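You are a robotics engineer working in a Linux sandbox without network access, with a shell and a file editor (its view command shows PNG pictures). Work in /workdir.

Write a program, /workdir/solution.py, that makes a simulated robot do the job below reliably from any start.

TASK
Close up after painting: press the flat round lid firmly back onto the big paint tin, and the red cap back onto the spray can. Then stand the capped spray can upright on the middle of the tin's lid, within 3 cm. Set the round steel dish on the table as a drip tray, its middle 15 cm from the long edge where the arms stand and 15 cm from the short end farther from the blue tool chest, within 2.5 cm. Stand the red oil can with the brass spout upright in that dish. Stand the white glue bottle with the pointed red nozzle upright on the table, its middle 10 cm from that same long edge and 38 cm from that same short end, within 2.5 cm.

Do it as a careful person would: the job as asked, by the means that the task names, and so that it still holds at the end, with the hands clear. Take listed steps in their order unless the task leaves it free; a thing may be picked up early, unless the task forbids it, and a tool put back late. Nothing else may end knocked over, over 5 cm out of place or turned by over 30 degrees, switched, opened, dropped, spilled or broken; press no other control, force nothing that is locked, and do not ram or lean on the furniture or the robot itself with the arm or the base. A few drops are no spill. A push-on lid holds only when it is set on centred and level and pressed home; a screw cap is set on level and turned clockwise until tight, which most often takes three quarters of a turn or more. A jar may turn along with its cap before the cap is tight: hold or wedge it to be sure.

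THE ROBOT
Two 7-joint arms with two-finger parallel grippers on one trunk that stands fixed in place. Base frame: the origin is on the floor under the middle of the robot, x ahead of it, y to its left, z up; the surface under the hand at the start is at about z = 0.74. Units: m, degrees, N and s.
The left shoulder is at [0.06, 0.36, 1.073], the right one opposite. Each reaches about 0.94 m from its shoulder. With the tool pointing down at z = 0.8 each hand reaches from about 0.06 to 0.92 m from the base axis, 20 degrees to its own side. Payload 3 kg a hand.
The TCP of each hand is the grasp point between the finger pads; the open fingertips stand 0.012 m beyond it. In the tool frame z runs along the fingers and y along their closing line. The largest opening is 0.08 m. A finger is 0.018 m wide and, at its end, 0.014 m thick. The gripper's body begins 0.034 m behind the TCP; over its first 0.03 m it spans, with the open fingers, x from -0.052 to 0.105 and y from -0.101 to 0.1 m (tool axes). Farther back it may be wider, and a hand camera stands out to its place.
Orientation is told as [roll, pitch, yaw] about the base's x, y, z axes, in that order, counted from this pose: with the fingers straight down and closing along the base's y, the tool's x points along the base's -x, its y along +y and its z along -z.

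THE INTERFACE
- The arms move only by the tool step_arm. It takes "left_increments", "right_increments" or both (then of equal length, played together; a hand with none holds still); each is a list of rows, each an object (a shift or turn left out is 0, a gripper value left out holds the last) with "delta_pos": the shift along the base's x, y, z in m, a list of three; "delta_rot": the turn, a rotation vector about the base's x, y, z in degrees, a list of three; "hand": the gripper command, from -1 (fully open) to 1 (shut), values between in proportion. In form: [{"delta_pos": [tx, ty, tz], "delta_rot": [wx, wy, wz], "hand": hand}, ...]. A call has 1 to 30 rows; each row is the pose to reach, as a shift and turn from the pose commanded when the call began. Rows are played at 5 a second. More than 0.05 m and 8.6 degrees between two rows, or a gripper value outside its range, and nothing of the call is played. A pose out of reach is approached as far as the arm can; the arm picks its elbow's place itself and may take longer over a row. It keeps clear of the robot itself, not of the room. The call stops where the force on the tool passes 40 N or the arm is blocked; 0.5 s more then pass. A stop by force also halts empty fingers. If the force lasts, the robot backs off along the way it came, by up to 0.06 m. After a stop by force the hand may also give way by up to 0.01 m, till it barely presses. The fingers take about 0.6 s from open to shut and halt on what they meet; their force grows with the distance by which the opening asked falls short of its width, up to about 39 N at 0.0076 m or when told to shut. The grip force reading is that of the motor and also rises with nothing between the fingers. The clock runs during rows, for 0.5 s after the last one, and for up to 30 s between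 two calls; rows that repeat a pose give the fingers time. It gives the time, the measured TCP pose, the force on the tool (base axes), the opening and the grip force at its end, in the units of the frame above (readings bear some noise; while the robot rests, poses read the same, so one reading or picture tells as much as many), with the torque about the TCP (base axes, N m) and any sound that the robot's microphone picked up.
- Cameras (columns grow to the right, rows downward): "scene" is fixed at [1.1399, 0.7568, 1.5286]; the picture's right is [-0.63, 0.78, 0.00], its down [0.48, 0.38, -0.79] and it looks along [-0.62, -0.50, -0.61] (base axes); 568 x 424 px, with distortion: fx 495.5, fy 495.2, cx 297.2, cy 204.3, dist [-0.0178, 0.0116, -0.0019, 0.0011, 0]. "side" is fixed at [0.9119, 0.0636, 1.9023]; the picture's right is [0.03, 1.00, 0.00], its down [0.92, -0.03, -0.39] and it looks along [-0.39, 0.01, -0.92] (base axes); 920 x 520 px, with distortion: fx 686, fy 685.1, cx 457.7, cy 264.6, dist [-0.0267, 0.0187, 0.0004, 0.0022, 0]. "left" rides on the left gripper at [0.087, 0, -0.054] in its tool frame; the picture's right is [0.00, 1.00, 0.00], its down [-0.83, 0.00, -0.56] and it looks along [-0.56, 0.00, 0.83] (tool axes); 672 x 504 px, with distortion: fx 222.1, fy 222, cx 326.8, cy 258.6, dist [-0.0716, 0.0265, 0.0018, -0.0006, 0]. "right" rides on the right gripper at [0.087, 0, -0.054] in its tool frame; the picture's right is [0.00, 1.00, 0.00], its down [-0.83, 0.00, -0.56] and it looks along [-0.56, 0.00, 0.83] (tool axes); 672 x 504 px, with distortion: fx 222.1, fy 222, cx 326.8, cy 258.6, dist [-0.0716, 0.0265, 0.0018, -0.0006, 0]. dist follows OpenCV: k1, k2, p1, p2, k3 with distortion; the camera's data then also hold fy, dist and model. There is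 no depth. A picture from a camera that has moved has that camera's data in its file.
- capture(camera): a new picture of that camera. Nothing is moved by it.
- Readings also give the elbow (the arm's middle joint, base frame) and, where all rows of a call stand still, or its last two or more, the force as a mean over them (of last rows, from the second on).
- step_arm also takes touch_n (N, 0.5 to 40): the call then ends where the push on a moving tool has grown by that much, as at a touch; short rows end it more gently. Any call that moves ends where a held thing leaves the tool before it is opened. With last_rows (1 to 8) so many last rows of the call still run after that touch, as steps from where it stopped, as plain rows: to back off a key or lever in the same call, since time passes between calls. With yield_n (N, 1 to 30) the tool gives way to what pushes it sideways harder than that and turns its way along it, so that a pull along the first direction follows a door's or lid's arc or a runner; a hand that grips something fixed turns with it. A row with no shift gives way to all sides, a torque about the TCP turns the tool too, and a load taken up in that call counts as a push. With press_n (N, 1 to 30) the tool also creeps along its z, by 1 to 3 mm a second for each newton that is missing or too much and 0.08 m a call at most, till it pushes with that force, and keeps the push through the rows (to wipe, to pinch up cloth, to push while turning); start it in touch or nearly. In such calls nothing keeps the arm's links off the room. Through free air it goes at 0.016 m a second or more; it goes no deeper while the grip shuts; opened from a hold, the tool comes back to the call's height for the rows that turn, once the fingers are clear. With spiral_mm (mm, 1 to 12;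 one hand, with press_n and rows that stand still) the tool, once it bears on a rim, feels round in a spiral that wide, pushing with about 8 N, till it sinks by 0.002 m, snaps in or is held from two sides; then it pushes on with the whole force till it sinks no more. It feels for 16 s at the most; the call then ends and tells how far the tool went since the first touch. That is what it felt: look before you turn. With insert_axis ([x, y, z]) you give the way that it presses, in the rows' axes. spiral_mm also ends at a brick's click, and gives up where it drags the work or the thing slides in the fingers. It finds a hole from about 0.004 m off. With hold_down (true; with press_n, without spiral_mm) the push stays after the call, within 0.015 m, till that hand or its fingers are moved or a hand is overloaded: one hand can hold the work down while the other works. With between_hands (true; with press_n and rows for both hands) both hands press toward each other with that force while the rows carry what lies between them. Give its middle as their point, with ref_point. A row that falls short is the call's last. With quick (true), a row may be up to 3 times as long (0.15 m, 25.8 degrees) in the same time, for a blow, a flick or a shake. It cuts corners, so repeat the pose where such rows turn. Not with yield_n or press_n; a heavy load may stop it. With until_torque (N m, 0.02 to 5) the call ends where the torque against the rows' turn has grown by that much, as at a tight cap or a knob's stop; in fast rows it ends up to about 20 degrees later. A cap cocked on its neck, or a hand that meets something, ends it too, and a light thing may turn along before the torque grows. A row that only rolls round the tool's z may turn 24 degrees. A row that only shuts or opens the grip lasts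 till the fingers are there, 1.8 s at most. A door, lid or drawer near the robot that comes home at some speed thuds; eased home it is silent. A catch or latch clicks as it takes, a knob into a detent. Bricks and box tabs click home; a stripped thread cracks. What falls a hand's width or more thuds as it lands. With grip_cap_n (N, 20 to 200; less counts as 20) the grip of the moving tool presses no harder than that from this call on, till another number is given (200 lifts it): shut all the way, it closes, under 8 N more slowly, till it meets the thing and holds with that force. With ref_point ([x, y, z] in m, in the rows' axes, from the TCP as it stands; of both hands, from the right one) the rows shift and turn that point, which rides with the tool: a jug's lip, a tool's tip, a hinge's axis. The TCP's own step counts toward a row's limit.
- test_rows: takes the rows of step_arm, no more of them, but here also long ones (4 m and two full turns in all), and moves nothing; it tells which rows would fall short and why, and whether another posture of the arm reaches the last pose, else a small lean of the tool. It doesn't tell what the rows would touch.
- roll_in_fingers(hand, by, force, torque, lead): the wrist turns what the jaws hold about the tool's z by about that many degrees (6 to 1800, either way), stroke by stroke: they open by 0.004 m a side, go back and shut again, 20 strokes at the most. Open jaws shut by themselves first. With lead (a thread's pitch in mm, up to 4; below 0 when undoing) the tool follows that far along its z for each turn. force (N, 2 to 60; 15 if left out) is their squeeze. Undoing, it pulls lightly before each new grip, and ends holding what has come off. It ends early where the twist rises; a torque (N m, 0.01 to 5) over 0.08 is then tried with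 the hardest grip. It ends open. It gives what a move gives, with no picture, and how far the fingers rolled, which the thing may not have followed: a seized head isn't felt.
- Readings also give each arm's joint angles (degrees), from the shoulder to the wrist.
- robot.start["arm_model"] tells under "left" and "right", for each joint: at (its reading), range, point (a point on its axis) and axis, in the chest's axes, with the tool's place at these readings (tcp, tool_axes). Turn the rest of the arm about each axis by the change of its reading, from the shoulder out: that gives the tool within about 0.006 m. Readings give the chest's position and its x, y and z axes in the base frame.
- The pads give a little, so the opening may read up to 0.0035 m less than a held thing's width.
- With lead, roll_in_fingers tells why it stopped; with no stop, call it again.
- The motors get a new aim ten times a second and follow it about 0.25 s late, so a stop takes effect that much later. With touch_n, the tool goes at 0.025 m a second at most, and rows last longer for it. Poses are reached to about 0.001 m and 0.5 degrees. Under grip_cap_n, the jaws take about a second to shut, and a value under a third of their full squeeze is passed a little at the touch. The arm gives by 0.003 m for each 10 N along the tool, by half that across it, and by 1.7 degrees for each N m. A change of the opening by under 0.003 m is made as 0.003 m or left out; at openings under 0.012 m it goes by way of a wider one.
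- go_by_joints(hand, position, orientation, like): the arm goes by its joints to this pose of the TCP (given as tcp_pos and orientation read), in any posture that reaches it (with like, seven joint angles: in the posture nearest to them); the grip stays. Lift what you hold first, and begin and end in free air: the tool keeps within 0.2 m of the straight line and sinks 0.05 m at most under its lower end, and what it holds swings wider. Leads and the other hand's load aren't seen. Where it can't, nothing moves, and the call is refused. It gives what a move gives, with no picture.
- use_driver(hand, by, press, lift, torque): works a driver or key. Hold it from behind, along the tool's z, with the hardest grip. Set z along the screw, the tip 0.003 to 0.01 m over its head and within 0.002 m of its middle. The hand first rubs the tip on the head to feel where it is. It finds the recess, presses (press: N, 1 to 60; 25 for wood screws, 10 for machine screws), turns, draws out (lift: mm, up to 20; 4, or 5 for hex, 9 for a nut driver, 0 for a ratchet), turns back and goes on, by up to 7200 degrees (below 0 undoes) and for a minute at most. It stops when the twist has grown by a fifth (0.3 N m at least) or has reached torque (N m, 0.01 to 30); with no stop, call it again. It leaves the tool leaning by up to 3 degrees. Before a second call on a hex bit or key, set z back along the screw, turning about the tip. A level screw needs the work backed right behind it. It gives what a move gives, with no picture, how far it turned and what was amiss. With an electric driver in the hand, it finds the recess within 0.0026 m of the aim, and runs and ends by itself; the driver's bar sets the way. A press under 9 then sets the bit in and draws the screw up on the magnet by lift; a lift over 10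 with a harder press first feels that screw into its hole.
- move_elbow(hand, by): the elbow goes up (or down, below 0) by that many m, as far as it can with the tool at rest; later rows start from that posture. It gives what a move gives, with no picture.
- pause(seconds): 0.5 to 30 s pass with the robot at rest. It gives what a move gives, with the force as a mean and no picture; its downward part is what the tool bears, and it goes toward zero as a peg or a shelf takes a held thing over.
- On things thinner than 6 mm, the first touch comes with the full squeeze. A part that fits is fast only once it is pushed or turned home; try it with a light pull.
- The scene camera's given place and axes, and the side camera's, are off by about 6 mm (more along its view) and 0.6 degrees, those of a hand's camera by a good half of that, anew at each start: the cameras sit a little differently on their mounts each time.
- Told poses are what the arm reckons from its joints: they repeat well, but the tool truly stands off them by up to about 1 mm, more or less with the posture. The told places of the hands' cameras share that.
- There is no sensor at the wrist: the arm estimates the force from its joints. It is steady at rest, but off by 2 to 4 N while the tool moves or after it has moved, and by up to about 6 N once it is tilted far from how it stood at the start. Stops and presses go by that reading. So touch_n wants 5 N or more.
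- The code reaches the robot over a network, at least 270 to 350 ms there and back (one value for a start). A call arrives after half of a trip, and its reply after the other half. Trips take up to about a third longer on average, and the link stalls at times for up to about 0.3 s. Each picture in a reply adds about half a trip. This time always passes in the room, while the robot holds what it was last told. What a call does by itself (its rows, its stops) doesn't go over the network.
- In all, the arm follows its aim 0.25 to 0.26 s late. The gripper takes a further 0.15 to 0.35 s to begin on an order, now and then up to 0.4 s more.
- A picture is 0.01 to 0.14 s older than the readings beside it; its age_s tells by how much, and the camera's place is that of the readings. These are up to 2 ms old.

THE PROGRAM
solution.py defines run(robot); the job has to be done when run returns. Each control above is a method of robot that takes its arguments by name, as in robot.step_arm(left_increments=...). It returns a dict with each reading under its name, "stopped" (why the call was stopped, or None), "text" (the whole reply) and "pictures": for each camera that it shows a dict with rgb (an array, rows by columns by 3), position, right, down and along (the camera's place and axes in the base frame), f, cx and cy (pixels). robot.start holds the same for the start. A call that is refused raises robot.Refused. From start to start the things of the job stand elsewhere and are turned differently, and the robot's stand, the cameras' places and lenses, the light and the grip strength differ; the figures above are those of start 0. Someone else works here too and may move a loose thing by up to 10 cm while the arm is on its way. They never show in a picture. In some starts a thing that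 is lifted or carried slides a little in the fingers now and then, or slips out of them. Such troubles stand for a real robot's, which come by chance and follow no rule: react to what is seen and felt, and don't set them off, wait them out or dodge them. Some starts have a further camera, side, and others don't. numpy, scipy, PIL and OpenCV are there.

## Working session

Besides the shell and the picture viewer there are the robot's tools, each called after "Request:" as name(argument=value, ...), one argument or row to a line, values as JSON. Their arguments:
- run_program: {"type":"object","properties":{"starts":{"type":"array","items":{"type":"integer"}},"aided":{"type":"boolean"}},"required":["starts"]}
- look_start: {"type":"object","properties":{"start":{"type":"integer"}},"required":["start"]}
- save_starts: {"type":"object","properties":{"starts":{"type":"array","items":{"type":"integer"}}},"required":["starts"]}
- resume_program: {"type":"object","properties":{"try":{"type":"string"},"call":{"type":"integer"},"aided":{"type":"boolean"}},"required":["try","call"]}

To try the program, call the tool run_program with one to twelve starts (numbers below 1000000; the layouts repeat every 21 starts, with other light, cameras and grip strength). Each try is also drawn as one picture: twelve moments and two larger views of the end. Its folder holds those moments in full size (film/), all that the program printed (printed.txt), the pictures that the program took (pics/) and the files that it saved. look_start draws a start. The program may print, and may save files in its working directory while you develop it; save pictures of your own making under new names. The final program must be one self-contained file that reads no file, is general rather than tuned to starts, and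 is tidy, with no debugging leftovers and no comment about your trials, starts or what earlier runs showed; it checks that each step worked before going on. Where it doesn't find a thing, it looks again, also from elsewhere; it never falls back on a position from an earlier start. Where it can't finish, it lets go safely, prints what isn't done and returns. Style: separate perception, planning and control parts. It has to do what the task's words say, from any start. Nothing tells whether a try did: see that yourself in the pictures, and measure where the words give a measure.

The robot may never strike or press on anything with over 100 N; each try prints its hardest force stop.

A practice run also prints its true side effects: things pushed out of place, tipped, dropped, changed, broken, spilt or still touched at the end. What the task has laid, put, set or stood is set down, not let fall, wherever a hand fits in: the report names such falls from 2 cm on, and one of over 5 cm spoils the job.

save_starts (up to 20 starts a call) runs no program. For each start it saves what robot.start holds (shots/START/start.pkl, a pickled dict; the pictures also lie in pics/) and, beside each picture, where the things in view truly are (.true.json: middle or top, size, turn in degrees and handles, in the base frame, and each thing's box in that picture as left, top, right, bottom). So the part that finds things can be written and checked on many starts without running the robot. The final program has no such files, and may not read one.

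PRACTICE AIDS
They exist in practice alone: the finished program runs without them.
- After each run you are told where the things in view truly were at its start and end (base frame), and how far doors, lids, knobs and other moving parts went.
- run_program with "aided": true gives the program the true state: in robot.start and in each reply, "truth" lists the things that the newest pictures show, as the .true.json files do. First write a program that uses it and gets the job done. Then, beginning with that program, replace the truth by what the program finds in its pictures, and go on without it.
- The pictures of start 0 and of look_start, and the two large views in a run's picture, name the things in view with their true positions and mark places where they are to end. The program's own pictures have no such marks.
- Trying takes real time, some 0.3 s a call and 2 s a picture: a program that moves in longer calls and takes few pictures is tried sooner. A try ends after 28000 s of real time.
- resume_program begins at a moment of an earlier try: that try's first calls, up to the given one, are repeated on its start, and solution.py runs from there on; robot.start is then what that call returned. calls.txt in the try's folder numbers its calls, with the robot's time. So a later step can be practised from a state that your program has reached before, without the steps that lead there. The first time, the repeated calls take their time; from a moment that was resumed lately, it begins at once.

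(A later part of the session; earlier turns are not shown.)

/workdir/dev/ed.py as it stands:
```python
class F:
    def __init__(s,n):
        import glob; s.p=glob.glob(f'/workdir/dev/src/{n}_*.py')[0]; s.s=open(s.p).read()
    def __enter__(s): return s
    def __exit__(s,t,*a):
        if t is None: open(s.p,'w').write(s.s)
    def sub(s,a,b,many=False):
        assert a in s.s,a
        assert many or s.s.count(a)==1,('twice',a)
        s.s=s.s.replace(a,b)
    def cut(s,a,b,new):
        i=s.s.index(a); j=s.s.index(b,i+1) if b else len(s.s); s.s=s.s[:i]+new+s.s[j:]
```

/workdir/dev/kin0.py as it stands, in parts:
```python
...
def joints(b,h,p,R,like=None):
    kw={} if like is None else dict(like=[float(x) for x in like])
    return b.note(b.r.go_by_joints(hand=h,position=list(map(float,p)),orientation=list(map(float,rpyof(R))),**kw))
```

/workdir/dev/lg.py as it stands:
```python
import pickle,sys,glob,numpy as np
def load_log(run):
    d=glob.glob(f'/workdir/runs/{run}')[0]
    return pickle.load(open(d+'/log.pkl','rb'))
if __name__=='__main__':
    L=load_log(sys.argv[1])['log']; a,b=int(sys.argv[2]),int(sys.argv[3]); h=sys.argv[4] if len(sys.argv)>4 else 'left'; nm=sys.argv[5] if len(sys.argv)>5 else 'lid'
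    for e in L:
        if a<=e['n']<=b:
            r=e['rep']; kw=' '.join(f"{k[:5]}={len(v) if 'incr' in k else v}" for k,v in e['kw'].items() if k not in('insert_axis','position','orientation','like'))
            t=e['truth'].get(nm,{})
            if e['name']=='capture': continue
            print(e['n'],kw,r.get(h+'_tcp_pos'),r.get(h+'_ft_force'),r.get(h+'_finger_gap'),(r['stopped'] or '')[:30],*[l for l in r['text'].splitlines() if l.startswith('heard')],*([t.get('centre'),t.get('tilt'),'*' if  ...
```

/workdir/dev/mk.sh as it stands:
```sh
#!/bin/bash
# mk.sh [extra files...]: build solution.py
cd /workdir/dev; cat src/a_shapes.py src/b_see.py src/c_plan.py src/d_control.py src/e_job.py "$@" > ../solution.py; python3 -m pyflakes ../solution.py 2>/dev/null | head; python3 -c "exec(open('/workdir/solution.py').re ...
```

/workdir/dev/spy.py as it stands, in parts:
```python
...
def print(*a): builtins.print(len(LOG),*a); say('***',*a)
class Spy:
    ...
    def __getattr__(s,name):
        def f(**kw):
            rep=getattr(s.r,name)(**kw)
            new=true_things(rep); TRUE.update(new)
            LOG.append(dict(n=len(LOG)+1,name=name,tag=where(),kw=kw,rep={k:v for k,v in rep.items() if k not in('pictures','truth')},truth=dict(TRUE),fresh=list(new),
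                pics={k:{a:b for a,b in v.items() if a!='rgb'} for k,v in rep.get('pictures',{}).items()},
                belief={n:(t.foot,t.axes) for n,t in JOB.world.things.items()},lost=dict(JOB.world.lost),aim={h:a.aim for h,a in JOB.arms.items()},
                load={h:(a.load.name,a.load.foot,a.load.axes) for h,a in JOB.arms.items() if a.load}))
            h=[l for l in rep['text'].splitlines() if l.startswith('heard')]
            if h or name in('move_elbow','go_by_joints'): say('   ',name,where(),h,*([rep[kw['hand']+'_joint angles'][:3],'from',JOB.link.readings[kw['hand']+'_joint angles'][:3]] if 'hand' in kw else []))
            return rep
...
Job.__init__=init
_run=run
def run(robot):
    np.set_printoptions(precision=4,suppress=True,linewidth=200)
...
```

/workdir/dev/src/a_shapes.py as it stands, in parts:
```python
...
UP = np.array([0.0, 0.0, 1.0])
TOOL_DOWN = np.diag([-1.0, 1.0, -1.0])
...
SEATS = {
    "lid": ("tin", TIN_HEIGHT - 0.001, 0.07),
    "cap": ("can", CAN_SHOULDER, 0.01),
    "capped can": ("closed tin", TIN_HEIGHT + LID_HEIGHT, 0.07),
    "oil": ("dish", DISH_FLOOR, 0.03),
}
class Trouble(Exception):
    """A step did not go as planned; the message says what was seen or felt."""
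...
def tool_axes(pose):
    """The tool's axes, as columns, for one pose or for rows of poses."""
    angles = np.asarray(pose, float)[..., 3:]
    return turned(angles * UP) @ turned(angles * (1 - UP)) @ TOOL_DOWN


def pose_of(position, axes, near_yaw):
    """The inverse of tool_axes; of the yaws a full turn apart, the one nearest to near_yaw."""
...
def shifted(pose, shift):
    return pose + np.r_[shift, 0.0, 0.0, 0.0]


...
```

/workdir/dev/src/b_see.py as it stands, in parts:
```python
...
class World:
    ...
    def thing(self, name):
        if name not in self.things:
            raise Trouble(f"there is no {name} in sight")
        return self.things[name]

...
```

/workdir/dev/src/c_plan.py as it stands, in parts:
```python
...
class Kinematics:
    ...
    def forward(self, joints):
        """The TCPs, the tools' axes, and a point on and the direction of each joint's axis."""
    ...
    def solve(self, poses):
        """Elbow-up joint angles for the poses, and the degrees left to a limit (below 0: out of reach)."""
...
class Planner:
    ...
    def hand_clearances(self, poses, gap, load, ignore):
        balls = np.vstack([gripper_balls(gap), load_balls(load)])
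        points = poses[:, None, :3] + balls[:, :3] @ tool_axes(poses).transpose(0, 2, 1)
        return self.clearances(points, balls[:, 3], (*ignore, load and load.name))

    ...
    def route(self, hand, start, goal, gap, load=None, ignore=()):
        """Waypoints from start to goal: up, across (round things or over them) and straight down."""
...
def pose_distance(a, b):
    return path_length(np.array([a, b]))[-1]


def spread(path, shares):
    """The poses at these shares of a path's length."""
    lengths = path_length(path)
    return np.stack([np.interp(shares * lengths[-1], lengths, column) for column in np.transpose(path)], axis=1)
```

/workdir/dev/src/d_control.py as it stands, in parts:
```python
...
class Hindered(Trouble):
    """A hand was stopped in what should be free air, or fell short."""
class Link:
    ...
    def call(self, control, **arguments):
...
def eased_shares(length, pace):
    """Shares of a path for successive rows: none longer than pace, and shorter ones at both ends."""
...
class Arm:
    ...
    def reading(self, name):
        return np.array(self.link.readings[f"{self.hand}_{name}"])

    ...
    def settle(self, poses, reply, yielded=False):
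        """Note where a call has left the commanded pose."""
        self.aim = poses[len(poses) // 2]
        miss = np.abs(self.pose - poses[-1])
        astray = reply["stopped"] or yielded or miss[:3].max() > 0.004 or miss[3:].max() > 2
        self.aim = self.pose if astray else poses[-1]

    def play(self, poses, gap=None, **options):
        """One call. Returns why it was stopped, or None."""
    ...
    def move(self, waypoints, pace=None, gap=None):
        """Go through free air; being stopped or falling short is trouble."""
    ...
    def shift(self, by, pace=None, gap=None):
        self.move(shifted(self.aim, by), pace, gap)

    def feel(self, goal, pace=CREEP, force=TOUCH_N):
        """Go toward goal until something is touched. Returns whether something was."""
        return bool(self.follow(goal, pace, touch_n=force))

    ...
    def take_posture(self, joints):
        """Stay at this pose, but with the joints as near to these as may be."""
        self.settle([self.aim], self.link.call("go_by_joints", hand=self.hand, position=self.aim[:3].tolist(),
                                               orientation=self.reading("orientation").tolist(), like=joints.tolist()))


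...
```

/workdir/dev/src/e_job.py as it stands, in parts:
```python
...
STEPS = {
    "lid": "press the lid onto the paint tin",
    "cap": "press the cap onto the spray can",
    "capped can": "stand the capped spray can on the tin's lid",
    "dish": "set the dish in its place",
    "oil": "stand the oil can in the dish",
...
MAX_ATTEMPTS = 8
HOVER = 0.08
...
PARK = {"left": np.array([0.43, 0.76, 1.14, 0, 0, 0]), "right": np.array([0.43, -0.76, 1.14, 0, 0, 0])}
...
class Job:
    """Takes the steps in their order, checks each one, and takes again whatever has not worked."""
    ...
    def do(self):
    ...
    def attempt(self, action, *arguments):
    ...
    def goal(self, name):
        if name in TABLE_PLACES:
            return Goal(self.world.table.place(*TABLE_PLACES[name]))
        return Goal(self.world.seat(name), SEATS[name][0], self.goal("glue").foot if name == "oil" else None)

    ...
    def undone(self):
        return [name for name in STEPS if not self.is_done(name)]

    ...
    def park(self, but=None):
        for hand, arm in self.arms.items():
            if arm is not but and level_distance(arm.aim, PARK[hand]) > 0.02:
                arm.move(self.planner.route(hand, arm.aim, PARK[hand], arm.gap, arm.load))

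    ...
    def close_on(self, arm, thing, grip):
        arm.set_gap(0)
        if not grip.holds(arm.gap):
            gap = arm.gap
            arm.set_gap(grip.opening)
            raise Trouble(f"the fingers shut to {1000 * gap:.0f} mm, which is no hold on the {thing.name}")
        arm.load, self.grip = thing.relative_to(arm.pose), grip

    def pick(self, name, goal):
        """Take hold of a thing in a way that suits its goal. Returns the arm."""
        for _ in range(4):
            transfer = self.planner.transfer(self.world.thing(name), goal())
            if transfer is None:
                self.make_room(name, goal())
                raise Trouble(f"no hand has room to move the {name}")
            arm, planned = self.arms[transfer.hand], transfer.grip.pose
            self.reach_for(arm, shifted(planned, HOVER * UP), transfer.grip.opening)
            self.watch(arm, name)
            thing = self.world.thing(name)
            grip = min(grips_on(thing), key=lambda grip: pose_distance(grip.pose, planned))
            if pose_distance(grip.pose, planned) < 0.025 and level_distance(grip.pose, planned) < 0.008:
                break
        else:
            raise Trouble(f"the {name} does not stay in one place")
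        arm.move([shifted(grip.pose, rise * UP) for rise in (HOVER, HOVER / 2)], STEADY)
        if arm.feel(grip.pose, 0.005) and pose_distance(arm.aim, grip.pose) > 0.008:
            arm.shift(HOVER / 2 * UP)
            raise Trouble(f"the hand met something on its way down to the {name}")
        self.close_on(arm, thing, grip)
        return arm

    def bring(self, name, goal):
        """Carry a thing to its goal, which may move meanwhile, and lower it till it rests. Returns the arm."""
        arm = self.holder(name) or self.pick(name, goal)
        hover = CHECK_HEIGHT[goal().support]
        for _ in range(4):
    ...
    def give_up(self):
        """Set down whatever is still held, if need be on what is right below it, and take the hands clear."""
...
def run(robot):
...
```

```bash
cd /workdir/dev; cp -r src /tmp/src_024; python3 - <<'E'
from ed import F
with F('d') as f:
    f.sub('''    """A hand was stopped in what should be free air, or fell short."""
''','''    """A hand was stopped in what should be free air."""


class FellShort(Hindered):
    """The arm could not follow its path any farther."""
''')
    f.sub('''            stopped = self.play(spread(path, (call + eased_shares(length / calls, pace)) / calls), gap, **options)
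            if stopped:
                return stopped
        return None
''','''            poses = spread(path, (call + eased_shares(length / calls, pace)) / calls)
            stopped = self.play(poses, gap, **options)
            if stopped:
                return stopped
            self.check_arrival(poses[-1], 0.03)
        return None

    def check_arrival(self, goal, tolerance):
        if pose_distance(self.aim, goal) > tolerance:
            raise FellShort(f"the {self.hand} hand fell short of {np.round(goal[:3], 2)}")
''')
    f.sub('''        if stopped or pose_distance(self.aim, goal) > 0.015:
            raise Hindered(stopped or f"the {self.hand} hand fell short of {np.round(goal, 2)}")
''','''        if stopped:
            raise Hindered(stopped)
        self.check_arrival(goal, 0.015)
''')
    f.cut('    def take_posture','\n\ndef move_together','''    def take_posture(self, pose, joints):
        """Go by the joints to this pose, with the joints as near to these as may be."""
        orientation = Rotation.from_matrix(tool_axes(pose) @ TOOL_DOWN).as_euler("xyz", degrees=True)
        self.settle([pose], self.link.call("go_by_joints", hand=self.hand, position=pose[:3].tolist(),
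                                           orientation=orientation.tolist(), like=joints.tolist()))
''')
with F('c') as f:
    f.sub('''    def lid_pinches(self''','''    def unwinding(self, hand, start, joints, gap, load):
        """A pose near start to which the arm can swing, joint by joint, back into its usual posture."""
        arm = self.arms[hand]
        shifts = itertools.product((0, -0.1, 0.1), (0, -0.1, 0.1), (0, 0.1, 0.2, 0.3))
        poses = np.array([shifted(start, shift) for shift in shifts])
        postures, room = arm.solve(poses)
        best, best_room = None, 0
        for pose, posture in zip(poses[room > 0], postures[room > 0]):
            tcps, tools, _, _ = arm.forward(np.linspace(np.radians(joints), posture, 30))
            swing = np.array([pose_of(tcp, tool, 0) for tcp, tool in zip(tcps, tools)])
            clearance = np.minimum(self.hand_clearances(swing, gap, load, ()).min(1), 0.1)
            if clearance.min() >= min(clearance[0], 0.02) and clearance.mean() > best_room:
                best, best_room = pose, clearance.mean()
        if best is None:
            raise Trouble(f"the {hand} arm has no room to unwind")
        return best

    def lid_pinches(self''')
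    f.sub('''        self.world = world

    def clearances''','''        self.world = world
        self.failed_grips = []

    def clearances''')
    f.sub('''        close_by = (*ignore, thing.name, "table" if thing.tilt < 45 else "clutter")
''','''        close_by = (*ignore, thing.name, "table" if thing.tilt < 45 else "clutter")
        grip_costs = [grip.cost + sum(pose_distance(grip.pose, failed.pose) < 0.1 for failed in self.failed_grips)
                      for grip in grips]
''')
    f.sub('+ [grip.cost for grip in grips] + level','+ grip_costs + level')
with F('b') as f:
    f.sub('''        self.things, self.table, self.clutter = {}, None, None
        self.lost = {}
''','''        self.things, self.lost = {}, {}
        self.table, self.clutter = None, np.ones((2, 2), np.float32)
''')
with F('e') as f:
    f.sub('''                arm.move(self.planner.route(hand, arm.aim, PARK[hand], arm.gap, arm.load))

    def travel(self, arm, pose, gap=None, ignore=()):
        self.park(but=arm)
        arm.move(self.planner.route(arm.hand, arm.aim, pose, max(arm.gap, gap or 0), arm.load, ignore), gap=gap)
''','''                self.go(arm, PARK[hand])

    def go(self, arm, pose, gap=None, ignore=(), may_unwind=True):
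        """Take a clear route to the pose; an arm that runs into its joints' ends is unwound and goes on."""
        try:
            arm.move(self.planner.route(arm.hand, arm.aim, pose, max(arm.gap, gap or 0), arm.load, ignore), gap=gap)
        except FellShort:
            if not may_unwind:
                raise
            free = self.planner.unwinding(arm.hand, arm.aim, arm.reading("joint angles"), arm.gap, arm.load)
            arm.take_posture(free, self.planner.arms[arm.hand].posture(free))
            self.go(arm, pose, gap, ignore, may_unwind=False)

    def travel(self, arm, pose, gap=None, ignore=()):
        self.park(but=arm)
        self.go(arm, pose, gap, ignore)
''')
    f.sub('arm.take_posture(kinematics.posture(arm.aim))','arm.take_posture(arm.aim, kinematics.posture(arm.aim))')
    f.sub('''            while name := next((name for name in self.undone() if attempts[name] < MAX_ATTEMPTS), None):
''','''            while name := next((name for name in self.workable() if attempts[name] < MAX_ATTEMPTS), None):
''')
    f.sub('''            if self.attempt(self.inspect) and not self.undone():''','''            if self.attempt(self.inspect) and not self.workable():''')
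    f.sub('''    def holder(self''','''    def workable(self):
        """The steps not done whose things have not been given up for lost."""
        known = {*self.world.things, *self.world.lost}
        return [name for name in self.undone() if name in known and (name not in SEATS or SEATS[name][0] in known)]

    def holder(self''')
    f.cut('def run(robot)',None,'''def run(robot):
    job = Job(robot)
    try:
        job.do()
    except Exception as trouble:  # Whatever ends the job, the hands are to be emptied safely.
        print(f"Trouble: {trouble}")
    job.give_up()
    for name in job.undone():
        print(f"Not done: {STEPS[name]}.")
''')
E
cat drop.py | head -60; cat noside.py; grep -n "resum" *.py | head
```

```text
# ---------------- harness: knock things over on purpose
_pick=Job.pick; DROP={}
def pick(self,name,goal):
    arm=_pick(self,name,goal)
    if not DROP:
        rng=np.random.default_rng(int(self.link.robot.start['pictures']['scene']['rgb'].sum())); DROP['rng']=rng
        DROP['names']=list(DROP_NAMES(rng))
    if name in DROP['names']:
        DROP['names'].remove(name); rng=DROP['rng']
        arm.shift((0.09 if name=='cap' else 0.05)*UP)
        for _ in range(200):
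            way=rng.uniform(0,360); ang={'cap':65,'oil':55}.get(name,32)
            pose=swung(arm.aim,arm.aim[:3],ang*heading(way)); t=arm.load.carried_to(pose)
            room,clear=self.planner.survey(arm.hand,np.array([pose,(pose+arm.aim)/2]),0.08,arm.load)
            lie=np.array([t.foot+k*unit(t.axis*(1-UP)) for k in np.linspace(0,0.06 if name=='cap' else 0.2,5)])
            if room.min()>5 and clear.min()>0.01 and np.minimum(*self.world.table.measure(lie)).min()>0.04: break
        arm.move(pose); print('DROP',name,round(way))
        arm.set_gap(0.08); raise Slipped('dropped on purpose')
    return arm
Job.pick=pick
def DROP_NAMES(rng): return [('capped can',),('cap','glue'),('capped can','glue'),('oil',)][rng.integers(4)]

def NO_SIDE(robot): return True
```

```bash
cd /workdir/dev; python3 - <<'E'
from ed import F
with F('e') as f:
    f.sub('''        if arm.feel(grip.pose, 0.005) and pose_distance(arm.aim, grip.pose) > 0.008:
            arm.shift(HOVER / 2 * UP)
            raise Trouble(f"the hand met something on its way down to the {name}")
        self.close_on(arm, thing, grip)
        return arm
''','''        try:
            if arm.feel(grip.pose, 0.005) and pose_distance(arm.aim, grip.pose) > 0.008:
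                arm.shift(HOVER / 2 * UP)
                raise Trouble(f"the hand met something on its way down to the {name}")
            self.close_on(arm, thing, grip)
        except Trouble:
            self.planner.failed_grips.append(grip)
            raise
        return arm
''')
E
python3 - <<'E'
s=open('/workdir/dev/spy.py').read()
s=s.replace('''_run=run
''','''_do=Job.do
def do(self):
    try: _do(self)
    except Exception:
        print(traceback.format_exc()); raise
Job.do=do
_run=run
''').replace("[rep[kw['hand']+'_joint angles'][:3],'from',JOB.link.readings[kw['hand']+'_joint angles'][:3]]","[rep[kw['hand']+'_joint angles'],'from',JOB.link.readings[kw['hand']+'_joint angles']]")
open('/workdir/dev/spy.py','w').write(s)
E
./mk.sh spy.py noside.py
```

```text
1940 ../solution.py
```

Request:
run_program(
  starts=[13,34,10,11,16,17,18,19,20],
  aided=true,
)

```text
start 13: the program ran to its end; ended at 355 s after 159 calls; force stops 1, the hardest at 40 N; side effects: none; picture: runs/025_start13/film.png
truly, at the start (base frame, m): paint tin middle [0.699, 0.396, 0.818], turned -96.0 degrees; spray can middle [0.596, 0.14, 0.829], turned 63.0 degrees; lid middle [0.49, 0.34, 0.742], turned -90.0 degrees; steel parts dish middle [0.612, -0.306, 0.761], turned 5.0 degrees; table front strip top [0.51, 0.17, 0.74], turned -90.0 degrees; oil can middle [0.468, -0.047, 0.833], turned 39.0 degrees; parts dish top [0.612, -0.306, 0.754], turned 5.0 degrees; glue bottle middle [0.8, 0.226, 0.827], turned -66.0 degrees; lid middle [0.5, 0.18, 0.766], turned -90.0 degrees; red test probe middle [0.741, -0.138, 0.773], turned 155.0 degrees; wall switch toggle middle [0.723, -0.114, 0.756], turned to -26.0 degrees (shut -26.0, open 26.0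); wall switch middle [0.737, -0.121, 0.756], turned -98.0 degrees; red test lead middle [0.77, -0.137, 0.765]; black test lead middle [0.764, -0.133, 0.747]; red lead plug middle [0.756, -0.172, 0.744], turned 146.0 degrees; spare lead with a bare end middle [0.806, -0.119, 0.767]
truly, at the end (base frame, m): paint tin middle [0.699, 0.396, 0.818], turned -96.0 degrees; spray can middle [0.7, 0.397, 0.99], turned 77.0 degrees; lid middle [0.699, 0.396, 0.899], turned -117.0 degrees; steel parts dish middle [0.531, -0.257, 0.761], turned 0.0 degrees; table front strip top [0.51, 0.17, 0.74], turned -90.0 degrees; oil can middle [0.505, -0.269, 0.847], turned 25.0 degrees; parts dish top [0.531, -0.257, 0.754], turned 0.0 degrees; glue bottle middle [0.479, -0.023, 0.827], turned 174.0 degrees
truly, parts that move: wall switch toggle turns from -26 (shut) to 26 (open) degrees: -26 at the start, -26 to -26 on the way, -26 at the end; multimeter dial turns from -60 (shut) to 60 (open) degrees: -60 at the start, -60 to -60 on the way, -60 at the end

start 34: the program ran to its end; ended at 477 s after 204 calls; force stops 3, the hardest at 46 N; side effects: spray paint tipped; picture: runs/025_start34/film.png
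truly, at the start (base frame, m): paint tin middle [0.699, 0.396, 0.818], turned -96.0 degrees; spray can middle [0.596, 0.14, 0.829], turned 63.0 degrees; lid middle [0.49, 0.34, 0.742], turned -90.0 degrees; steel parts dish middle [0.612, -0.306, 0.761], turned 5.0 degrees; table front strip top [0.51, 0.17, 0.74], turned -90.0 degrees; oil can middle [0.468, -0.047, 0.833], turned 39.0 degrees; parts dish top [0.612, -0.306, 0.754], turned 5.0 degrees; glue bottle middle [0.8, 0.226, 0.827], turned -66.0 degrees; lid middle [0.5, 0.18, 0.766], turned -90.0 degrees; red test probe middle [0.741, -0.138, 0.773], turned 155.0 degrees; wall switch toggle middle [0.723, -0.114, 0.756], turned to -26.0 degrees (shut -26.0, open 26.0); wall switch middle [0.737, -0.121, 0.756], turned -98.0 degrees
truly, at the end (base frame, m): paint tin middle [0.699, 0.396, 0.818], turned -96.0 degrees; spray can middle [0.904, 0.322, 0.773], turned 57.0 degrees; lid middle [0.699, 0.396, 0.899], turned -115.0 degrees; steel parts dish middle [0.534, -0.256, 0.761], turned 0.0 degrees; table front strip top [0.51, 0.17, 0.74], turned -90.0 degrees; oil can middle [0.508, -0.267, 0.847], turned 24.0 degrees; parts dish top [0.534, -0.256, 0.754], turned 0.0 degrees; glue bottle middle [0.481, -0.026, 0.827], turned 174.0 degrees
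truly, parts that move: wall switch toggle turns from -26 (shut) to 26 (open) degrees: -26 at the start, -26 to -26 on the way, -26 at the end; multimeter dial turns from -60 (shut) to 60 (open) degrees: -60 at the start, -60 to -60 on the way, -60 at the end
149 Trouble: not where it was: the capped can, the closed tin, the dish, the glue, the oil
186 Trouble: no hand has room to move the capped can
186 Trouble: no hand has room to move the capped can
186 Trouble: no hand has room to move the capped can
186 Trouble: no hand has room to move the capped can
186 Trouble: no hand has room to move the capped can
186 Trouble: no hand has room to move the capped can
186 Trouble: no hand has room to move the capped can
187 Trouble: not where it was: the closed tin, the dish, the oil
204 Trouble: not where it was: the closed tin, the dish, the oil
204 Not done: stand the capped spray can on the tin's lid.
204 Not done: set the dish in its place.
204 Not done: stand the oil can in the dish.

start 10: the program ran to its end; ended at 344 s after 157 calls; force stops 0; side effects: none; picture: runs/025_start10/film.png
truly, at the start (base frame, m): paint tin middle [0.781, 0.405, 0.818], turned 110.0 degrees; spray can middle [0.632, 0.156, 0.829], turned -96.0 degrees; lid middle [0.54, 0.39, 0.742], turned -90.0 degrees; steel parts dish middle [0.654, -0.252, 0.761], turned 1.0 degrees; table front strip top [0.56, 0.22, 0.74], turned -90.0 degrees; oil can middle [0.539, -0.015, 0.833], turned 35.0 degrees; parts dish top [0.654, -0.252, 0.754], turned 1.0 degrees; glue bottle middle [0.769, 0.216, 0.827], turned 78.0 degrees; red test probe middle [0.791, -0.088, 0.773], turned 155.0 degrees; wall switch middle [0.787, -0.071, 0.756], turned -98.0 degrees; red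 test lead middle [0.82, -0.087, 0.765]
truly, at the end (base frame, m): paint tin middle [0.781, 0.405, 0.818], turned 110.0 degrees; spray can middle [0.781, 0.405, 0.988], turned -96.0 degrees; lid middle [0.78, 0.405, 0.897], turned -115.0 degrees; steel parts dish middle [0.582, -0.207, 0.761], turned 0.0 degrees; table front strip top [0.56, 0.22, 0.74], turned -90.0 degrees; oil can middle [0.555, -0.217, 0.847], turned 20.0 degrees; parts dish top [0.582, -0.207, 0.754], turned 0.0 degrees; glue bottle middle [0.533, 0.026, 0.827], turned -12.0 degrees
truly, parts that move: wall switch toggle turns from -26 (shut) to 26 (open) degrees: -26 at the start, -26 to -26 on the way, -26 at the end; multimeter dial turns from -60 (shut) to 60 (open) degrees: -60 at the start, -60 to -60 on the way, -60 at the end

start 11: the program ran to its end; ended at 341 s after 159 calls; force stops 0; side effects: none; picture: runs/025_start11/film.png
truly, at the start (base frame, m): paint tin middle [0.682, 0.387, 0.818], turned 73.0 degrees; spray can middle [0.53, -0.067, 0.829], turned -172.0 degrees; lid middle [0.49, 0.34, 0.742], turned -90.0 degrees; steel parts dish middle [0.468, -0.319, 0.761], turned 61.0 degrees; table front strip top [0.51, 0.17, 0.74], turned -90.0 degrees; oil can middle [0.652, 0.091, 0.833], turned -139.0 degrees; parts dish top [0.468, -0.319, 0.754], turned 61.0 degrees; glue bottle middle [0.829, 0.237, 0.827], turned 57.0 degrees; red test probe middle [0.741, -0.138, 0.773], turned 155.0 degrees; wall switch toggle middle [0.723, -0.114, 0.756], turned to -26.0 degrees (shut -26.0, open 26.0); wall switch middle [0.737, -0.121, 0.756], turned -98.0 degrees; red test lead middle [0.77, -0.137, 0.765]; black test lead middle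 [0.764, -0.133, 0.747]; lid middle [0.5, 0.18, 0.766], turned -90.0 degrees; spare lead with a bare end middle [0.806, -0.119, 0.767]; red lead plug middle [0.756, -0.172, 0.744], turned 146.0 degrees
truly, at the end (base frame, m): paint tin middle [0.682, 0.387, 0.818], turned 73.0 degrees; spray can middle [0.682, 0.388, 0.988], turned -141.0 degrees; lid middle [0.681, 0.386, 0.897], turned -117.0 degrees; steel parts dish middle [0.53, -0.257, 0.761], turned 66.0 degrees; table front strip top [0.51, 0.17, 0.74], turned -90.0 degrees; oil can middle [0.56, -0.243, 0.847], turned -153.0 degrees; parts dish top [0.53, -0.257, 0.754], turned 66.0 degrees; glue bottle middle [0.481, -0.028, 0.827], turned -18.0 degrees
truly, parts that move: wall switch toggle turns from -26 (shut) to 26 (open) degrees: -26 at the start, -26 to -26 on the way, -26 at the end; multimeter dial turns from -60 (shut) to 60 (open) degrees: -60 at the start, -60 to -60 on the way, -60 at the end; chrome tape hook slides from 0 (shut) to 950 (open) mm: -0 at the start, -0 to -0 on the way, -0 at the end

start 16: the program ran to its end; ended at 417 s after 173 calls; force stops 0; side effects: none; picture: runs/025_start16/film.png
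truly, at the start (base frame, m): paint tin middle [0.6, 0.291, 0.818], turned 119.0 degrees; spray can middle [0.36, -0.028, 0.829], turned -118.0 degrees; lid middle [0.39, 0.29, 0.742], turned -90.0 degrees; steel parts dish middle [0.55, -0.36, 0.761], turned -90.0 degrees; table front strip top [0.41, 0.12, 0.74], turned -90.0 degrees; oil can middle [0.389, -0.161, 0.833], turned 173.0 degrees; parts dish top [0.55, -0.36, 0.754], turned -90.0 degrees; glue bottle middle [0.749, 0.189, 0.827], turned -106.0 degrees; red test probe middle [0.641, -0.188, 0.773], turned 155.0 degrees; wall switch toggle middle [0.623, -0.164, 0.756], turned to -26.0 degrees (shut -26.0, open 26.0); wall switch middle [0.637, -0.171, 0.756], turned -98.0 degrees; red test lead middle [0.67, -0.187, 0.765]; multimeter dial middle [0.736, 0.51, 0.779], turned to -60.0 degrees (shut -60.0, open 60.0); black test lead middle [0.664, -0.183, 0.747]; red lead plug middle [0.656, -0.222, 0.744], turned 146.0 degrees; spare lead with a bare end middle [0.706, -0.169, 0.767]
truly, at the end (base frame, m): paint tin middle [0.6, 0.291, 0.818], turned 119.0 degrees; spray can middle [0.601, 0.292, 0.988], turned -118.0 degrees; lid middle [0.601, 0.291, 0.897], turned -122.0 degrees; steel parts dish middle [0.433, -0.306, 0.761], turned -93.0 degrees; table front strip top [0.41, 0.12, 0.74], turned -90.0 degrees; oil can middle [0.461, -0.309, 0.847], turned 173.0 degrees; parts dish top [0.433, -0.306, 0.754], turned -93.0 degrees; glue bottle middle [0.384, -0.077, 0.827], turned -61.0 degrees
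truly, parts that move: wall switch toggle turns from -26 (shut) to 26 (open) degrees: -26 at the start, -26 to -26 on the way, -26 at the end; multimeter dial turns from -60 (shut) to 60 (open) degrees: -60 at the start, -60 to -60 on the way, -60 at the end; chrome tape hook slides from 0 (shut) to 950 (open) mm: -0 at the start, -0 to -0 on the way, -0 at the end; large diagonal pliers handle turns from 0 (shut) to 32 (open) degrees: 0 at the start, 0 to 0 on the way, 0 at the end; chrome tape lock slides from 0 (shut) to 5 (open) mm: 0 at the start, 0 to 0 on the way, 0 at the end; socket case lid turns from 0 (shut) to 165 (open) degrees: -0 at the start, -0 to -0 on the way, -0 at the end

start 17: the program ran to its end; ended at 330 s after 163 calls; force stops 1, the hardest at 40 N; side effects: none; picture: runs/025_start17/film.png
truly, at the start (base frame, m): paint tin middle [0.876, 0.362, 0.818], turned -99.0 degrees; spray can middle [0.697, 0.149, 0.829], turned 128.0 degrees; lid middle [0.59, 0.34, 0.742], turned -90.0 degrees; steel parts dish middle [0.569, -0.297, 0.761], turned -161.0 degrees; table front strip top [0.61, 0.17, 0.74], turned -90.0 degrees; oil can middle [0.676, -0.041, 0.833], turned -12.0 degrees; parts dish top [0.569, -0.297, 0.754], turned -161.0 degrees; glue bottle middle [0.814, 0.116, 0.827], turned 81.0 degrees; lid middle [0.6, 0.18, 0.766], turned -90.0 degrees; red test probe middle [0.841, -0.138, 0.773], turned 155.0 degrees
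truly, at the end (base frame, m): paint tin middle [0.876, 0.362, 0.818], turned -99.0 degrees; spray can middle [0.877, 0.361, 0.99], turned 131.0 degrees; lid middle [0.876, 0.362, 0.899], turned -117.0 degrees; steel parts dish middle [0.635, -0.258, 0.761], turned -165.0 degrees; table front strip top [0.61, 0.17, 0.74], turned -90.0 degrees; oil can middle [0.603, -0.26, 0.847], turned 3.0 degrees; parts dish top [0.635, -0.258, 0.754], turned -165.0 degrees; glue bottle middle [0.584, -0.03, 0.827], turned 81.0 degrees
truly, parts that move: wall switch toggle turns from -26 (shut) to 26 (open) degrees: -26 at the start, -26 to -26 on the way, -26 at the end; multimeter dial turns from -60 (shut) to 60 (open) degrees: -60 at the start, -60 to -60 on the way, -60 at the end

start 18: the program ran to its end; ended at 334 s after 150 calls; force stops 0; side effects: none; picture: runs/025_start18/film.png
truly, at the start (base frame, m): paint tin middle [0.829, 0.269, 0.818], turned -164.0 degrees; spray can middle [0.446, 0.008, 0.829], turned 48.0 degrees; lid middle [0.49, 0.29, 0.742], turned -90.0 degrees; steel parts dish middle [0.57, -0.198, 0.761], turned -161.0 degrees; table front strip top [0.51, 0.12, 0.74], turned -90.0 degrees; oil can middle [0.629, 0.018, 0.833], turned -98.0 degrees; parts dish top [0.57, -0.198, 0.754], turned -161.0 degrees; glue bottle middle [0.693, 0.201, 0.827], turned -103.0 degrees; lid middle [0.5, 0.13, 0.766], turned -90.0 degrees; red test probe middle [0.741, -0.188, 0.773], turned 155.0 degrees; wall switch middle [0.737, -0.171, 0.756], turned -98.0 degrees; red test lead middle [0.77, -0.187, 0.765]
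truly, at the end (base frame, m): paint tin middle [0.829, 0.269, 0.818], turned -164.0 degrees; spray can middle [0.83, 0.269, 0.99], turned 48.0 degrees; lid middle [0.829, 0.269, 0.899], turned -127.0 degrees; steel parts dish middle [0.533, -0.308, 0.761], turned -158.0 degrees; table front strip top [0.51, 0.12, 0.74], turned -90.0 degrees; oil can middle [0.559, -0.296, 0.847], turned -157.0 degrees; parts dish top [0.533, -0.308, 0.754], turned -158.0 degrees; glue bottle middle [0.482, -0.078, 0.827], turned -103.0 degrees
truly, parts that move: multimeter dial turns from -60 (shut) to 60 (open) degrees: -60 at the start, -60 to -60 on the way, -60 at the end; wall switch toggle turns from -26 (shut) to 26 (open) degrees: -26 at the start, -26 to -26 on the way, -26 at the end; chrome tape hook slides from 0 (shut) to 950 (open) mm: -0 at the start, -0 to -0 on the way, -0 at the end

start 19: the program ran to its end; ended at 398 s after 181 calls; force stops 0; side effects: none; picture: runs/025_start19/film.png
truly, at the start (base frame, m): paint tin middle [0.897, 0.345, 0.818], turned 30.0 degrees; spray can middle [0.555, -0.077, 0.829], turned -58.0 degrees; lid middle [0.59, 0.34, 0.742], turned -90.0 degrees; steel parts dish middle [0.623, -0.331, 0.761], turned 1.0 degrees; table front strip top [0.61, 0.17, 0.74], turned -90.0 degrees; oil can middle [0.717, 0.005, 0.833], turned 99.0 degrees; parts dish top [0.623, -0.331, 0.754], turned 1.0 degrees; glue bottle middle [0.826, 0.145, 0.827], turned -81.0 degrees; lid middle [0.6, 0.18, 0.766], turned -90.0 degrees
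truly, at the end (base frame, m): paint tin middle [0.897, 0.345, 0.818], turned 30.0 degrees; spray can middle [0.896, 0.346, 0.988], turned -28.0 degrees; lid middle [0.897, 0.345, 0.897], turned -115.0 degrees; steel parts dish middle [0.632, -0.259, 0.761], turned 0.0 degrees; table front strip top [0.61, 0.17, 0.74], turned -90.0 degrees; oil can middle [0.605, -0.272, 0.847], turned 24.0 degrees; parts dish top [0.632, -0.259, 0.754], turned 0.0 degrees; glue bottle middle [0.581, -0.028, 0.827], turned -81.0 degrees
truly, parts that move: wall switch toggle turns from -26 (shut) to 26 (open) degrees: -26 at the start, -26 to -26 on the way, -26 at the end; multimeter dial turns from -60 (shut) to 60 (open) degrees: -60 at the start, -60 to -60 on the way, -60 at the end
76 Trouble: the cap left the right hand
123 Trouble: the fingers shut to 0 mm, which is no hold on the dish

start 20: the program ran to its end; ended at 317 s after 147 calls; force stops 0; side effects: none; picture: runs/025_start20/film.png
truly, at the start (base frame, m): paint tin middle [0.728, 0.386, 0.818], turned -13.0 degrees; spray can middle [0.653, 0.181, 0.829], turned 18.0 degrees; lid middle [0.54, 0.34, 0.742], turned -90.0 degrees; steel parts dish middle [0.552, -0.326, 0.761], turned -131.0 degrees; table front strip top [0.56, 0.17, 0.74], turned -90.0 degrees; oil can middle [0.62, -0.036, 0.833], turned 167.0 degrees; parts dish top [0.552, -0.326, 0.754], turned -131.0 degrees; glue bottle middle [0.894, 0.266, 0.827], turned -141.0 degrees; lid middle [0.55, 0.18, 0.766], turned -90.0 degrees; red test probe middle [0.791, -0.138, 0.773], turned 155.0 degrees; wall switch middle [0.787, -0.121, 0.756], turned -98.0 degrees; red test lead middle [0.82, -0.137, 0.765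]
truly, at the end (base frame, m): paint tin middle [0.728, 0.386, 0.818], turned -13.0 degrees; spray can middle [0.731, 0.385, 0.99], turned 18.0 degrees; lid middle [0.728, 0.386, 0.899], turned -115.0 degrees; steel parts dish middle [0.582, -0.259, 0.761], turned -129.0 degrees; table front strip top [0.56, 0.17, 0.74], turned -90.0 degrees; oil can middle [0.61, -0.265, 0.847], turned 167.0 degrees; parts dish top [0.582, -0.259, 0.754], turned -129.0 degrees; glue bottle middle [0.535, -0.027, 0.827], turned -171.0 degrees
truly, parts that move: wall switch toggle turns from -26 (shut) to 26 (open) degrees: -26 at the start, -26 to -26 on the way, -26 at the end; multimeter dial turns from -60 (shut) to 60 (open) degrees: -60 at the start, -60 to -60 on the way, -60 at the end; socket case lid turns from 0 (shut) to 165 (open) degrees: -0 at the start, -0 to -0 on the way, -0 at the end
```

```bash
cd /workdir/dev; tail -75 /workdir/runs/025_start34/say.txt | cut -c1-200 | head -64; python3 lg.py 025_start34 128 156 left glue | cut -c1-190; grep go_by /workdir/runs/025_start13/say.txt
```

```text
[56 135.5] close_tin/press_lid/seat_lid lid True [1.78, 1.78, 1.78, 1.72] [0.6984 0.3951 0.896 ] tilt 0 d [-0.6  0.6 -0. ]
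[56 135.5] close_tin/press_lid/seat_lid dish False [0.78, 0.78, 0.78, 0.41] [ 0.6123 -0.3071  0.74  ] tilt 0 d [0. 0. 0.]
[63 148.2]     step_arm close_tin/press_lid ['heard: snap']
[67 155.9] cap_can/bring/pick cap True [1.71, 1.71, 1.71, 1.71] [0.4997 0.1788 0.74  ] tilt 0 d [-0.7 -0.4 -0. ]
[73 169.0] cap_can/bring cap True [1.49, 1.55, 1.26] [0.5943 0.1396 0.9581] tilt 0 d [-0.9 -0.9  0.3]
[73 169.0] cap_can/bring can True [1.57, 1.57, 0.43, 0.32] [0.5966 0.1387 0.74  ] tilt 0 d [ 0.5 -1.2 -0. ]
[73 169.0] cap_can/bring dish False [1.0, 1.03, 1.03, 1.04] [ 0.6123 -0.3071  0.74  ] tilt 0 d [0. 0. 0.]
[76 178.0]     step_arm cap_can ['heard: snap']
[81 189.5]     go_by_joints bring/pick/reach_for [] [-24.4, -0.9, 46.6, 101.3, 0.3, 79.2, 7.2] from [-24.4, -0.9, 46.6, 101.2, 0.3, 79.3, 7.2]
[84 194.8] bring/pick capped can True [1.82, 1.82, 1.82, 1.04] [0.5961 0.1397 0.74  ] tilt 0 d [-0.6  1.  -0. ]
[90 207.6] bring capped can True [1.79, 1.79, 1.57] [0.6985 0.3951 0.939 ] tilt 0 d [-0.5 -0.2 -1.8]
[90 207.6] bring closed tin True [1.95, 1.97, 1.56, 1.91] [0.7002 0.3953 0.74  ] tilt 0 d [ 1.2  0.8 -0. ]
[90 207.6] bring dish False [0.85, 0.85, 0.85, 0.45] [ 0.6123 -0.3071  0.74  ] tilt 0 d [0. 0. 0.]
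[96 218.3] leave capped can True [1.82, 1.81, 0.67, 0.87] [0.7008 0.396  0.9005] tilt 0 d [ 0.6  0.4 -0. ]
[96 218.3] leave dish False [0.84, 0.84, 0.84, 0.46] [ 0.6123 -0.3071  0.74  ] tilt 0 d [0. 0. 0.]
[99 227.5]     go_by_joints bring/pick/reach_for [] [33.2, -0.8, -34.7, 101.3, -0.5, 79.4, -1.6] from [33.2, -0.8, -34.6, 101.3, -0.5, 79.4, -1.6]
[102 233.1] bring/pick dish True [1.67, 1.68, 0.7, 0.64] [ 0.6121 -0.3066  0.74  ] tilt 0 d [-0.1  0.5  0. ]
[108 242.6] bring dish True [1.02, 1.15, 0.56] [ 0.5363 -0.2582  0.7709] tilt 0 d [ 3.3 -1.2  1.5]
[114 252.3] leave dish True [1.6, 1.6, 0.39, 0.59] [ 0.5343 -0.2568  0.74  ] tilt 0 d [1.  0.5 0. ]
[117 257.3] bring/pick oil True [1.56, 1.37, 1.5, 0.36] [ 0.4903 -0.0301  0.74  ] tilt 0 d [0.3 0.2 0. ]
[123 269.4] bring oil True [1.57, 1.34, 0.68] [ 0.5343 -0.257   0.8093] tilt 1 d [0.5 0.5 0.8]
[123 269.4] bring dish True [1.17, 1.17, 0.69, 0.57] [ 0.5342 -0.2564  0.74  ] tilt 0 d [-0.2  0.4  0. ]
[129 280.8] leave oil True [1.3, 1.32, 0.35, 0.12] [ 0.5344 -0.2551  0.754 ] tilt 0 d [0.3 0.1 0. ]
[132 290.9]     go_by_joints bring/pick/reach_for [] [-34.5, -1.1, 44.3, 101.5, 1.0, 79.1, 54.8] from [-34.3, -0.8, 44.5, 101.2, 0.3, 79.5, 55.3]
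[135 296.4] bring/pick glue True [1.92, 1.94, 0.41, 0.25] [0.8002 0.2266 0.74  ] tilt 0 d [-0.1  0.9  0. ]
[135 296.4] bring/pick dish False [0.64, 0.56, 0.61, 0.65] [ 0.5342 -0.2564  0.74  ] tilt 0 d [0. 0. 0.]
[141 311.1] bring glue True [1.76, 1.85, 1.11] [ 0.4839 -0.0284  0.7707] tilt 1 d [ 1.2 -1.3  0.6]
[147 321.2] leave glue True [1.49, 1.41, 0.24, 0.39] [ 0.4809 -0.0271  0.74  ] tilt 0 d [-1.4 -0.6  0. ]
[149 328.2] inspect capped can False [0.0, 0.4, 0.24, 0.19] [0.7008 0.396  0.9005] tilt 0 d [0. 0. 0.]
[149 328.2] inspect closed tin False [0.0, 0.23, 0.32, 0.23] [0.7002 0.3953 0.74  ] tilt 0 d [0. 0. 0.]
[149 328.2] inspect dish False [0.0, 0.12, 0.0, 0.0] [ 0.5342 -0.2564  0.74  ] tilt 0 d [0. 0. 0.]
[149 328.2] inspect glue False [0.0, 0.87, 0.65, 0.89] [ 0.4809 -0.0271  0.74  ] tilt 0 d [0. 0. 0.]
[149 328.2] inspect oil False [0.37, 0.34, 0.38, 0.2] [ 0.5344 -0.2551  0.754 ] tilt 0 d [0. 0. 0.]
[149 328.2] *** Trouble: not where it was: the capped can, the closed tin, the dish, the glue, the oil
[151 328.2] find_lost_things capped can False [0.59, 0.6, 0.48, 0.63, 0.65, 0.69]
[153 338.5]     go_by_joints find_lost_things/look_round/reach_for [] [-35.3, -0.6, 27.4, 101.2, 0.5, 79.2, -79.8] from [-84.3, 43.6, 104.0, 98.3, -42.0, 93.4, -50.1]
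[157 351.8]     step_arm find_lost_things/look_round/park/go ['heard: thud']
[158 355.8] find_lost_things/<genexpr> capped can False [0.36, 0.24, 0.43, 0.59, 0.67, 0.52]
[158 355.8] find_lost_things/<genexpr> capped can True [1.02, 1.2, 1.02, 1.23, 1.19, 0.98] [0.9429 0.6965 0.7755] tilt 92
[160 355.8] find_lost_things closed tin True [2.12, 0.23, 2.12] [0.6986 0.3965 0.74  ] tilt 0
[162 355.8] find_lost_things dish False [0.94, 0.97, 0.97]
[164 372.2]     go_by_joints find_lost_things/look_round/reach_for [] [20.5, -0.5, -2.4, 101.1, 0.1, 79.6, 80.8] from [20.5, -0.4, -2.4, 101.0, 0.1, 79.7, 80.8]
[172 389.8] find_lost_things/<genexpr> dish True [1.23, 0.96, 0.79] [ 0.5345 -0.2569  0.74  ] tilt 0
[174 389.8] find_lost_things glue False [0.95, 0.44, 0.38, 0.52, 0.67, 1.02]
[176 402.5]     go_by_joints find_lost_things/look_round/reach_for [] [16.4, -0.8, 27.0, 101.4, 0.2, 79.3, 79.9] from [16.5, -0.8, 27.0, 101.3, 0.1, 79.3, 80.0]
[184 421.2] find_lost_things/<genexpr> glue True [1.7, 1.7, 0.21, 0.57, 0.46, 0.53] [ 0.4826 -0.0267  0.74  ] tilt 0
[186 421.2] find_lost_things oil True [1.55, 1.54, 1.54, 0.69, 0.5, 0.64, 1.03, 1.22, 0.53, 0.7, 0.81, 0.74, 0.6, 0.36, 0.59] [ 0.5327 -0.2545  0.754 ] tilt 0
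[186 421.2] *** Trouble: no hand has room to move the capped can
[186 421.2] *** Trouble: no hand has room to move the capped can
[186 421.2] *** Trouble: no hand has room to move the capped can
[186 421.2] *** Trouble: no hand has room to move the capped can
[186 421.2] *** Trouble: no hand has room to move the capped can
[186 421.2] *** Trouble: no hand has room to move the capped can
[186 421.2] *** Trouble: no hand has room to move the capped can
[187 421.2] inspect capped can True [1.25, 0.28, 0.28, 0.24] [0.9434 0.6967 0.7769] tilt 93 d [0.5 0.2 1.5]
[187 421.2] inspect closed tin False [0.0, 0.41, 0.41, 0.41] [0.6986 0.3965 0.74  ] tilt 0 d [0. 0. 0.]
[187 421.2] inspect dish False [0.58, 0.49, 0.44, 0.49] [ 0.5345 -0.2569  0.74  ] tilt 0 d [0. 0. 0.]
[187 421.2] inspect glue True [1.06, 1.11, 0.53, 0.34] [ 0.4826 -0.0297  0.74  ] tilt 0 d [ 0.1 -3.   0. ]
[187 421.2] inspect oil False [0.73, 0.82, 0.64, 0.42] [ 0.5327 -0.2545  0.754 ] tilt 0 d [0. 0. 0.]
[187 421.2] *** Trouble: not where it was: the closed tin, the dish, the oil
[189 421.2] find_lost_things closed tin True [1.99, 1.99, 0.22] [0.6986 0.3965 0.74  ] tilt 0
[191 421.2] find_lost_things dish False [0.97, 0.93, 0.93]
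[193 449.3]     go_by_joints find_lost_things/look_round/reach_for [] [-3.4, -0.5, 21.4, 101.0, 0.1, 79.6, 80.5] from [-3.4, -0.5, 21.4, 101.1, 0.1, 79.6, 80.5]
[201 467.4] find_lost_things/<genexpr> dish True [1.23, 0.98, 0.81] [ 0.5343 -0.2567  0.74  ] tilt 0
130 right=16 [0.4295, 0.7601, 1.14] [-0.3, -0.4, -0.5] 0.0796  [0.8, 0.226, 0.827] 0 *
131 left_=16 [0.6106, 0.2595, 1.1933] [0.5, 1.5, 0.0] 0.0685  [0.8, 0.226, 0.827] 0 *
132 hand=left [0.6105, 0.2602, 1.1935] [1.0, 0.5, 0.6] 0.0685  [0.8, 0.226, 0.827] 0 *
133 left_=11 [0.8004, 0.2255, 0.9607] [-0.8, 0.2, 1.8] 0.0685  [0.8, 0.226, 0.827] 0 *
136 left_=4 [0.7999, 0.2262, 0.9208] [0.9, -0.4, 2.1] 0.0685  [0.8, 0.226, 0.827] 0 *
137 left_=9 touch=6.0 [0.8005, 0.2262, 0.8807] [0.2, -1.3, 2.6] 0.0685  [0.8, 0.226, 0.827] 0 *
138 left_=1 [0.8004, 0.2264, 0.8806] [0.0, -1.7, 2.8] 0.0292  [0.8, 0.226, 0.827] 0 *
139 left_=29 [0.4828, -0.0268, 0.9107] [0.7, -1.9, -2.2] 0.0292  [0.482, -0.027, 0.858] 0 *
142 left_=1 [0.4826, -0.0264, 0.9103] [0.6, -1.4, -3.9] 0.0292  [0.482, -0.026, 0.857] 1 *
143 left_=16 touch=6.0 [0.4827, -0.0261, 0.881] [-0.1, 0.1, -2.1] 0.0292 stopped in row 13 (left hand): [0.482, -0.026, 0.828] 1 *
144 left_=1 [0.4829, -0.0262, 0.8812] [0.0, -0.1, 0.2] 0.0692  [0.481, -0.026, 0.827] 0 *
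145 left_=6 [0.4828, -0.0254, 0.9607] [0.1, -2.2, -1.0] 0.0692  [0.481, -0.026, 0.827] 0 *
148 left_=22 [0.4298, 0.7605, 1.1399] [-0.1, -2.9, 1.4] 0.0692  [0.481, -0.026, 0.827] 0 *
152 left_=14 [0.6152, 0.4349, 1.1929] [-0.1, 0.8, 2.4] 0.08  [0.481, -0.026, 0.827] 0 *
153 hand=left [0.6154, 0.4346, 1.193] [0.3, -2.7, 1.0] 0.08  [0.481, -0.026, 0.827] 0 *
154 left_=8 [0.6831, 0.442, 1.0556] [-2.8, 1.0, 5.8] 0.08 stopped in row 8 (left hand):  [0.481, -0.026, 0.827] 0 *
155 left_=14 [0.6624, 0.4017, 1.0518] [-0.7, 0.4, 7.4] 0.08 stopped in row 12 (left hand): [0.481, -0.026, 0.827] 0 *
156 left_=16 [0.6867, 0.3595, 1.0533] [0.4, -2.2, 8.8] 0.08 stopped in row 12 (left hand): [0.481, -0.026, 0.827] 0 *
[52 127.7]     go_by_joints close_tin/press_lid/seat_lid/reach_for [] [-31.7, -0.8, 28.3, 101.5, 0.6, 78.9, -3.5] from [-31.7, -0.8, 28.3, 101.3, 0.6, 79.1, -3.4]
[72 166.8]     go_by_joints cap_can/bring/pick/reach_for [] [-16.7, -0.8, 38.6, 101.2, 0.5, 79.4, -38.3] from [-16.7, -0.8, 38.6, 101.3, 0.5, 79.3, -38.3]
[89 205.7]     go_by_joints bring/pick/reach_for [] [-17.1, -0.4, 39.1, 100.8, 0.5, 79.8, 7.1] from [-17.1, -0.5, 39.1, 100.8, 0.5, 79.8, 7.1]
[107 244.7]     go_by_joints bring/pick/reach_for [] [24.9, -0.5, -26.3, 101.0, -0.4, 79.6, -1.2] from [24.9, -0.6, -26.3, 101.0, -0.4, 79.6, -1.2]
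[140 309.9]     go_by_joints bring/pick/reach_for [] [-25.1, -0.5, 35.3, 100.9, 0.1, 79.7, 55.0] from [-25.2, -0.9, 35.3, 101.3, 0.2, 79.0, 54.9]
[157 344.7]     go_by_joints inspect/park/go [] [32.0, -22.0, -10.7, 159.1, 29.9, 21.3, -59.1] from [-71.5, 6.6, 83.0, 127.9, -157.0, -32.8, 118.6]
```

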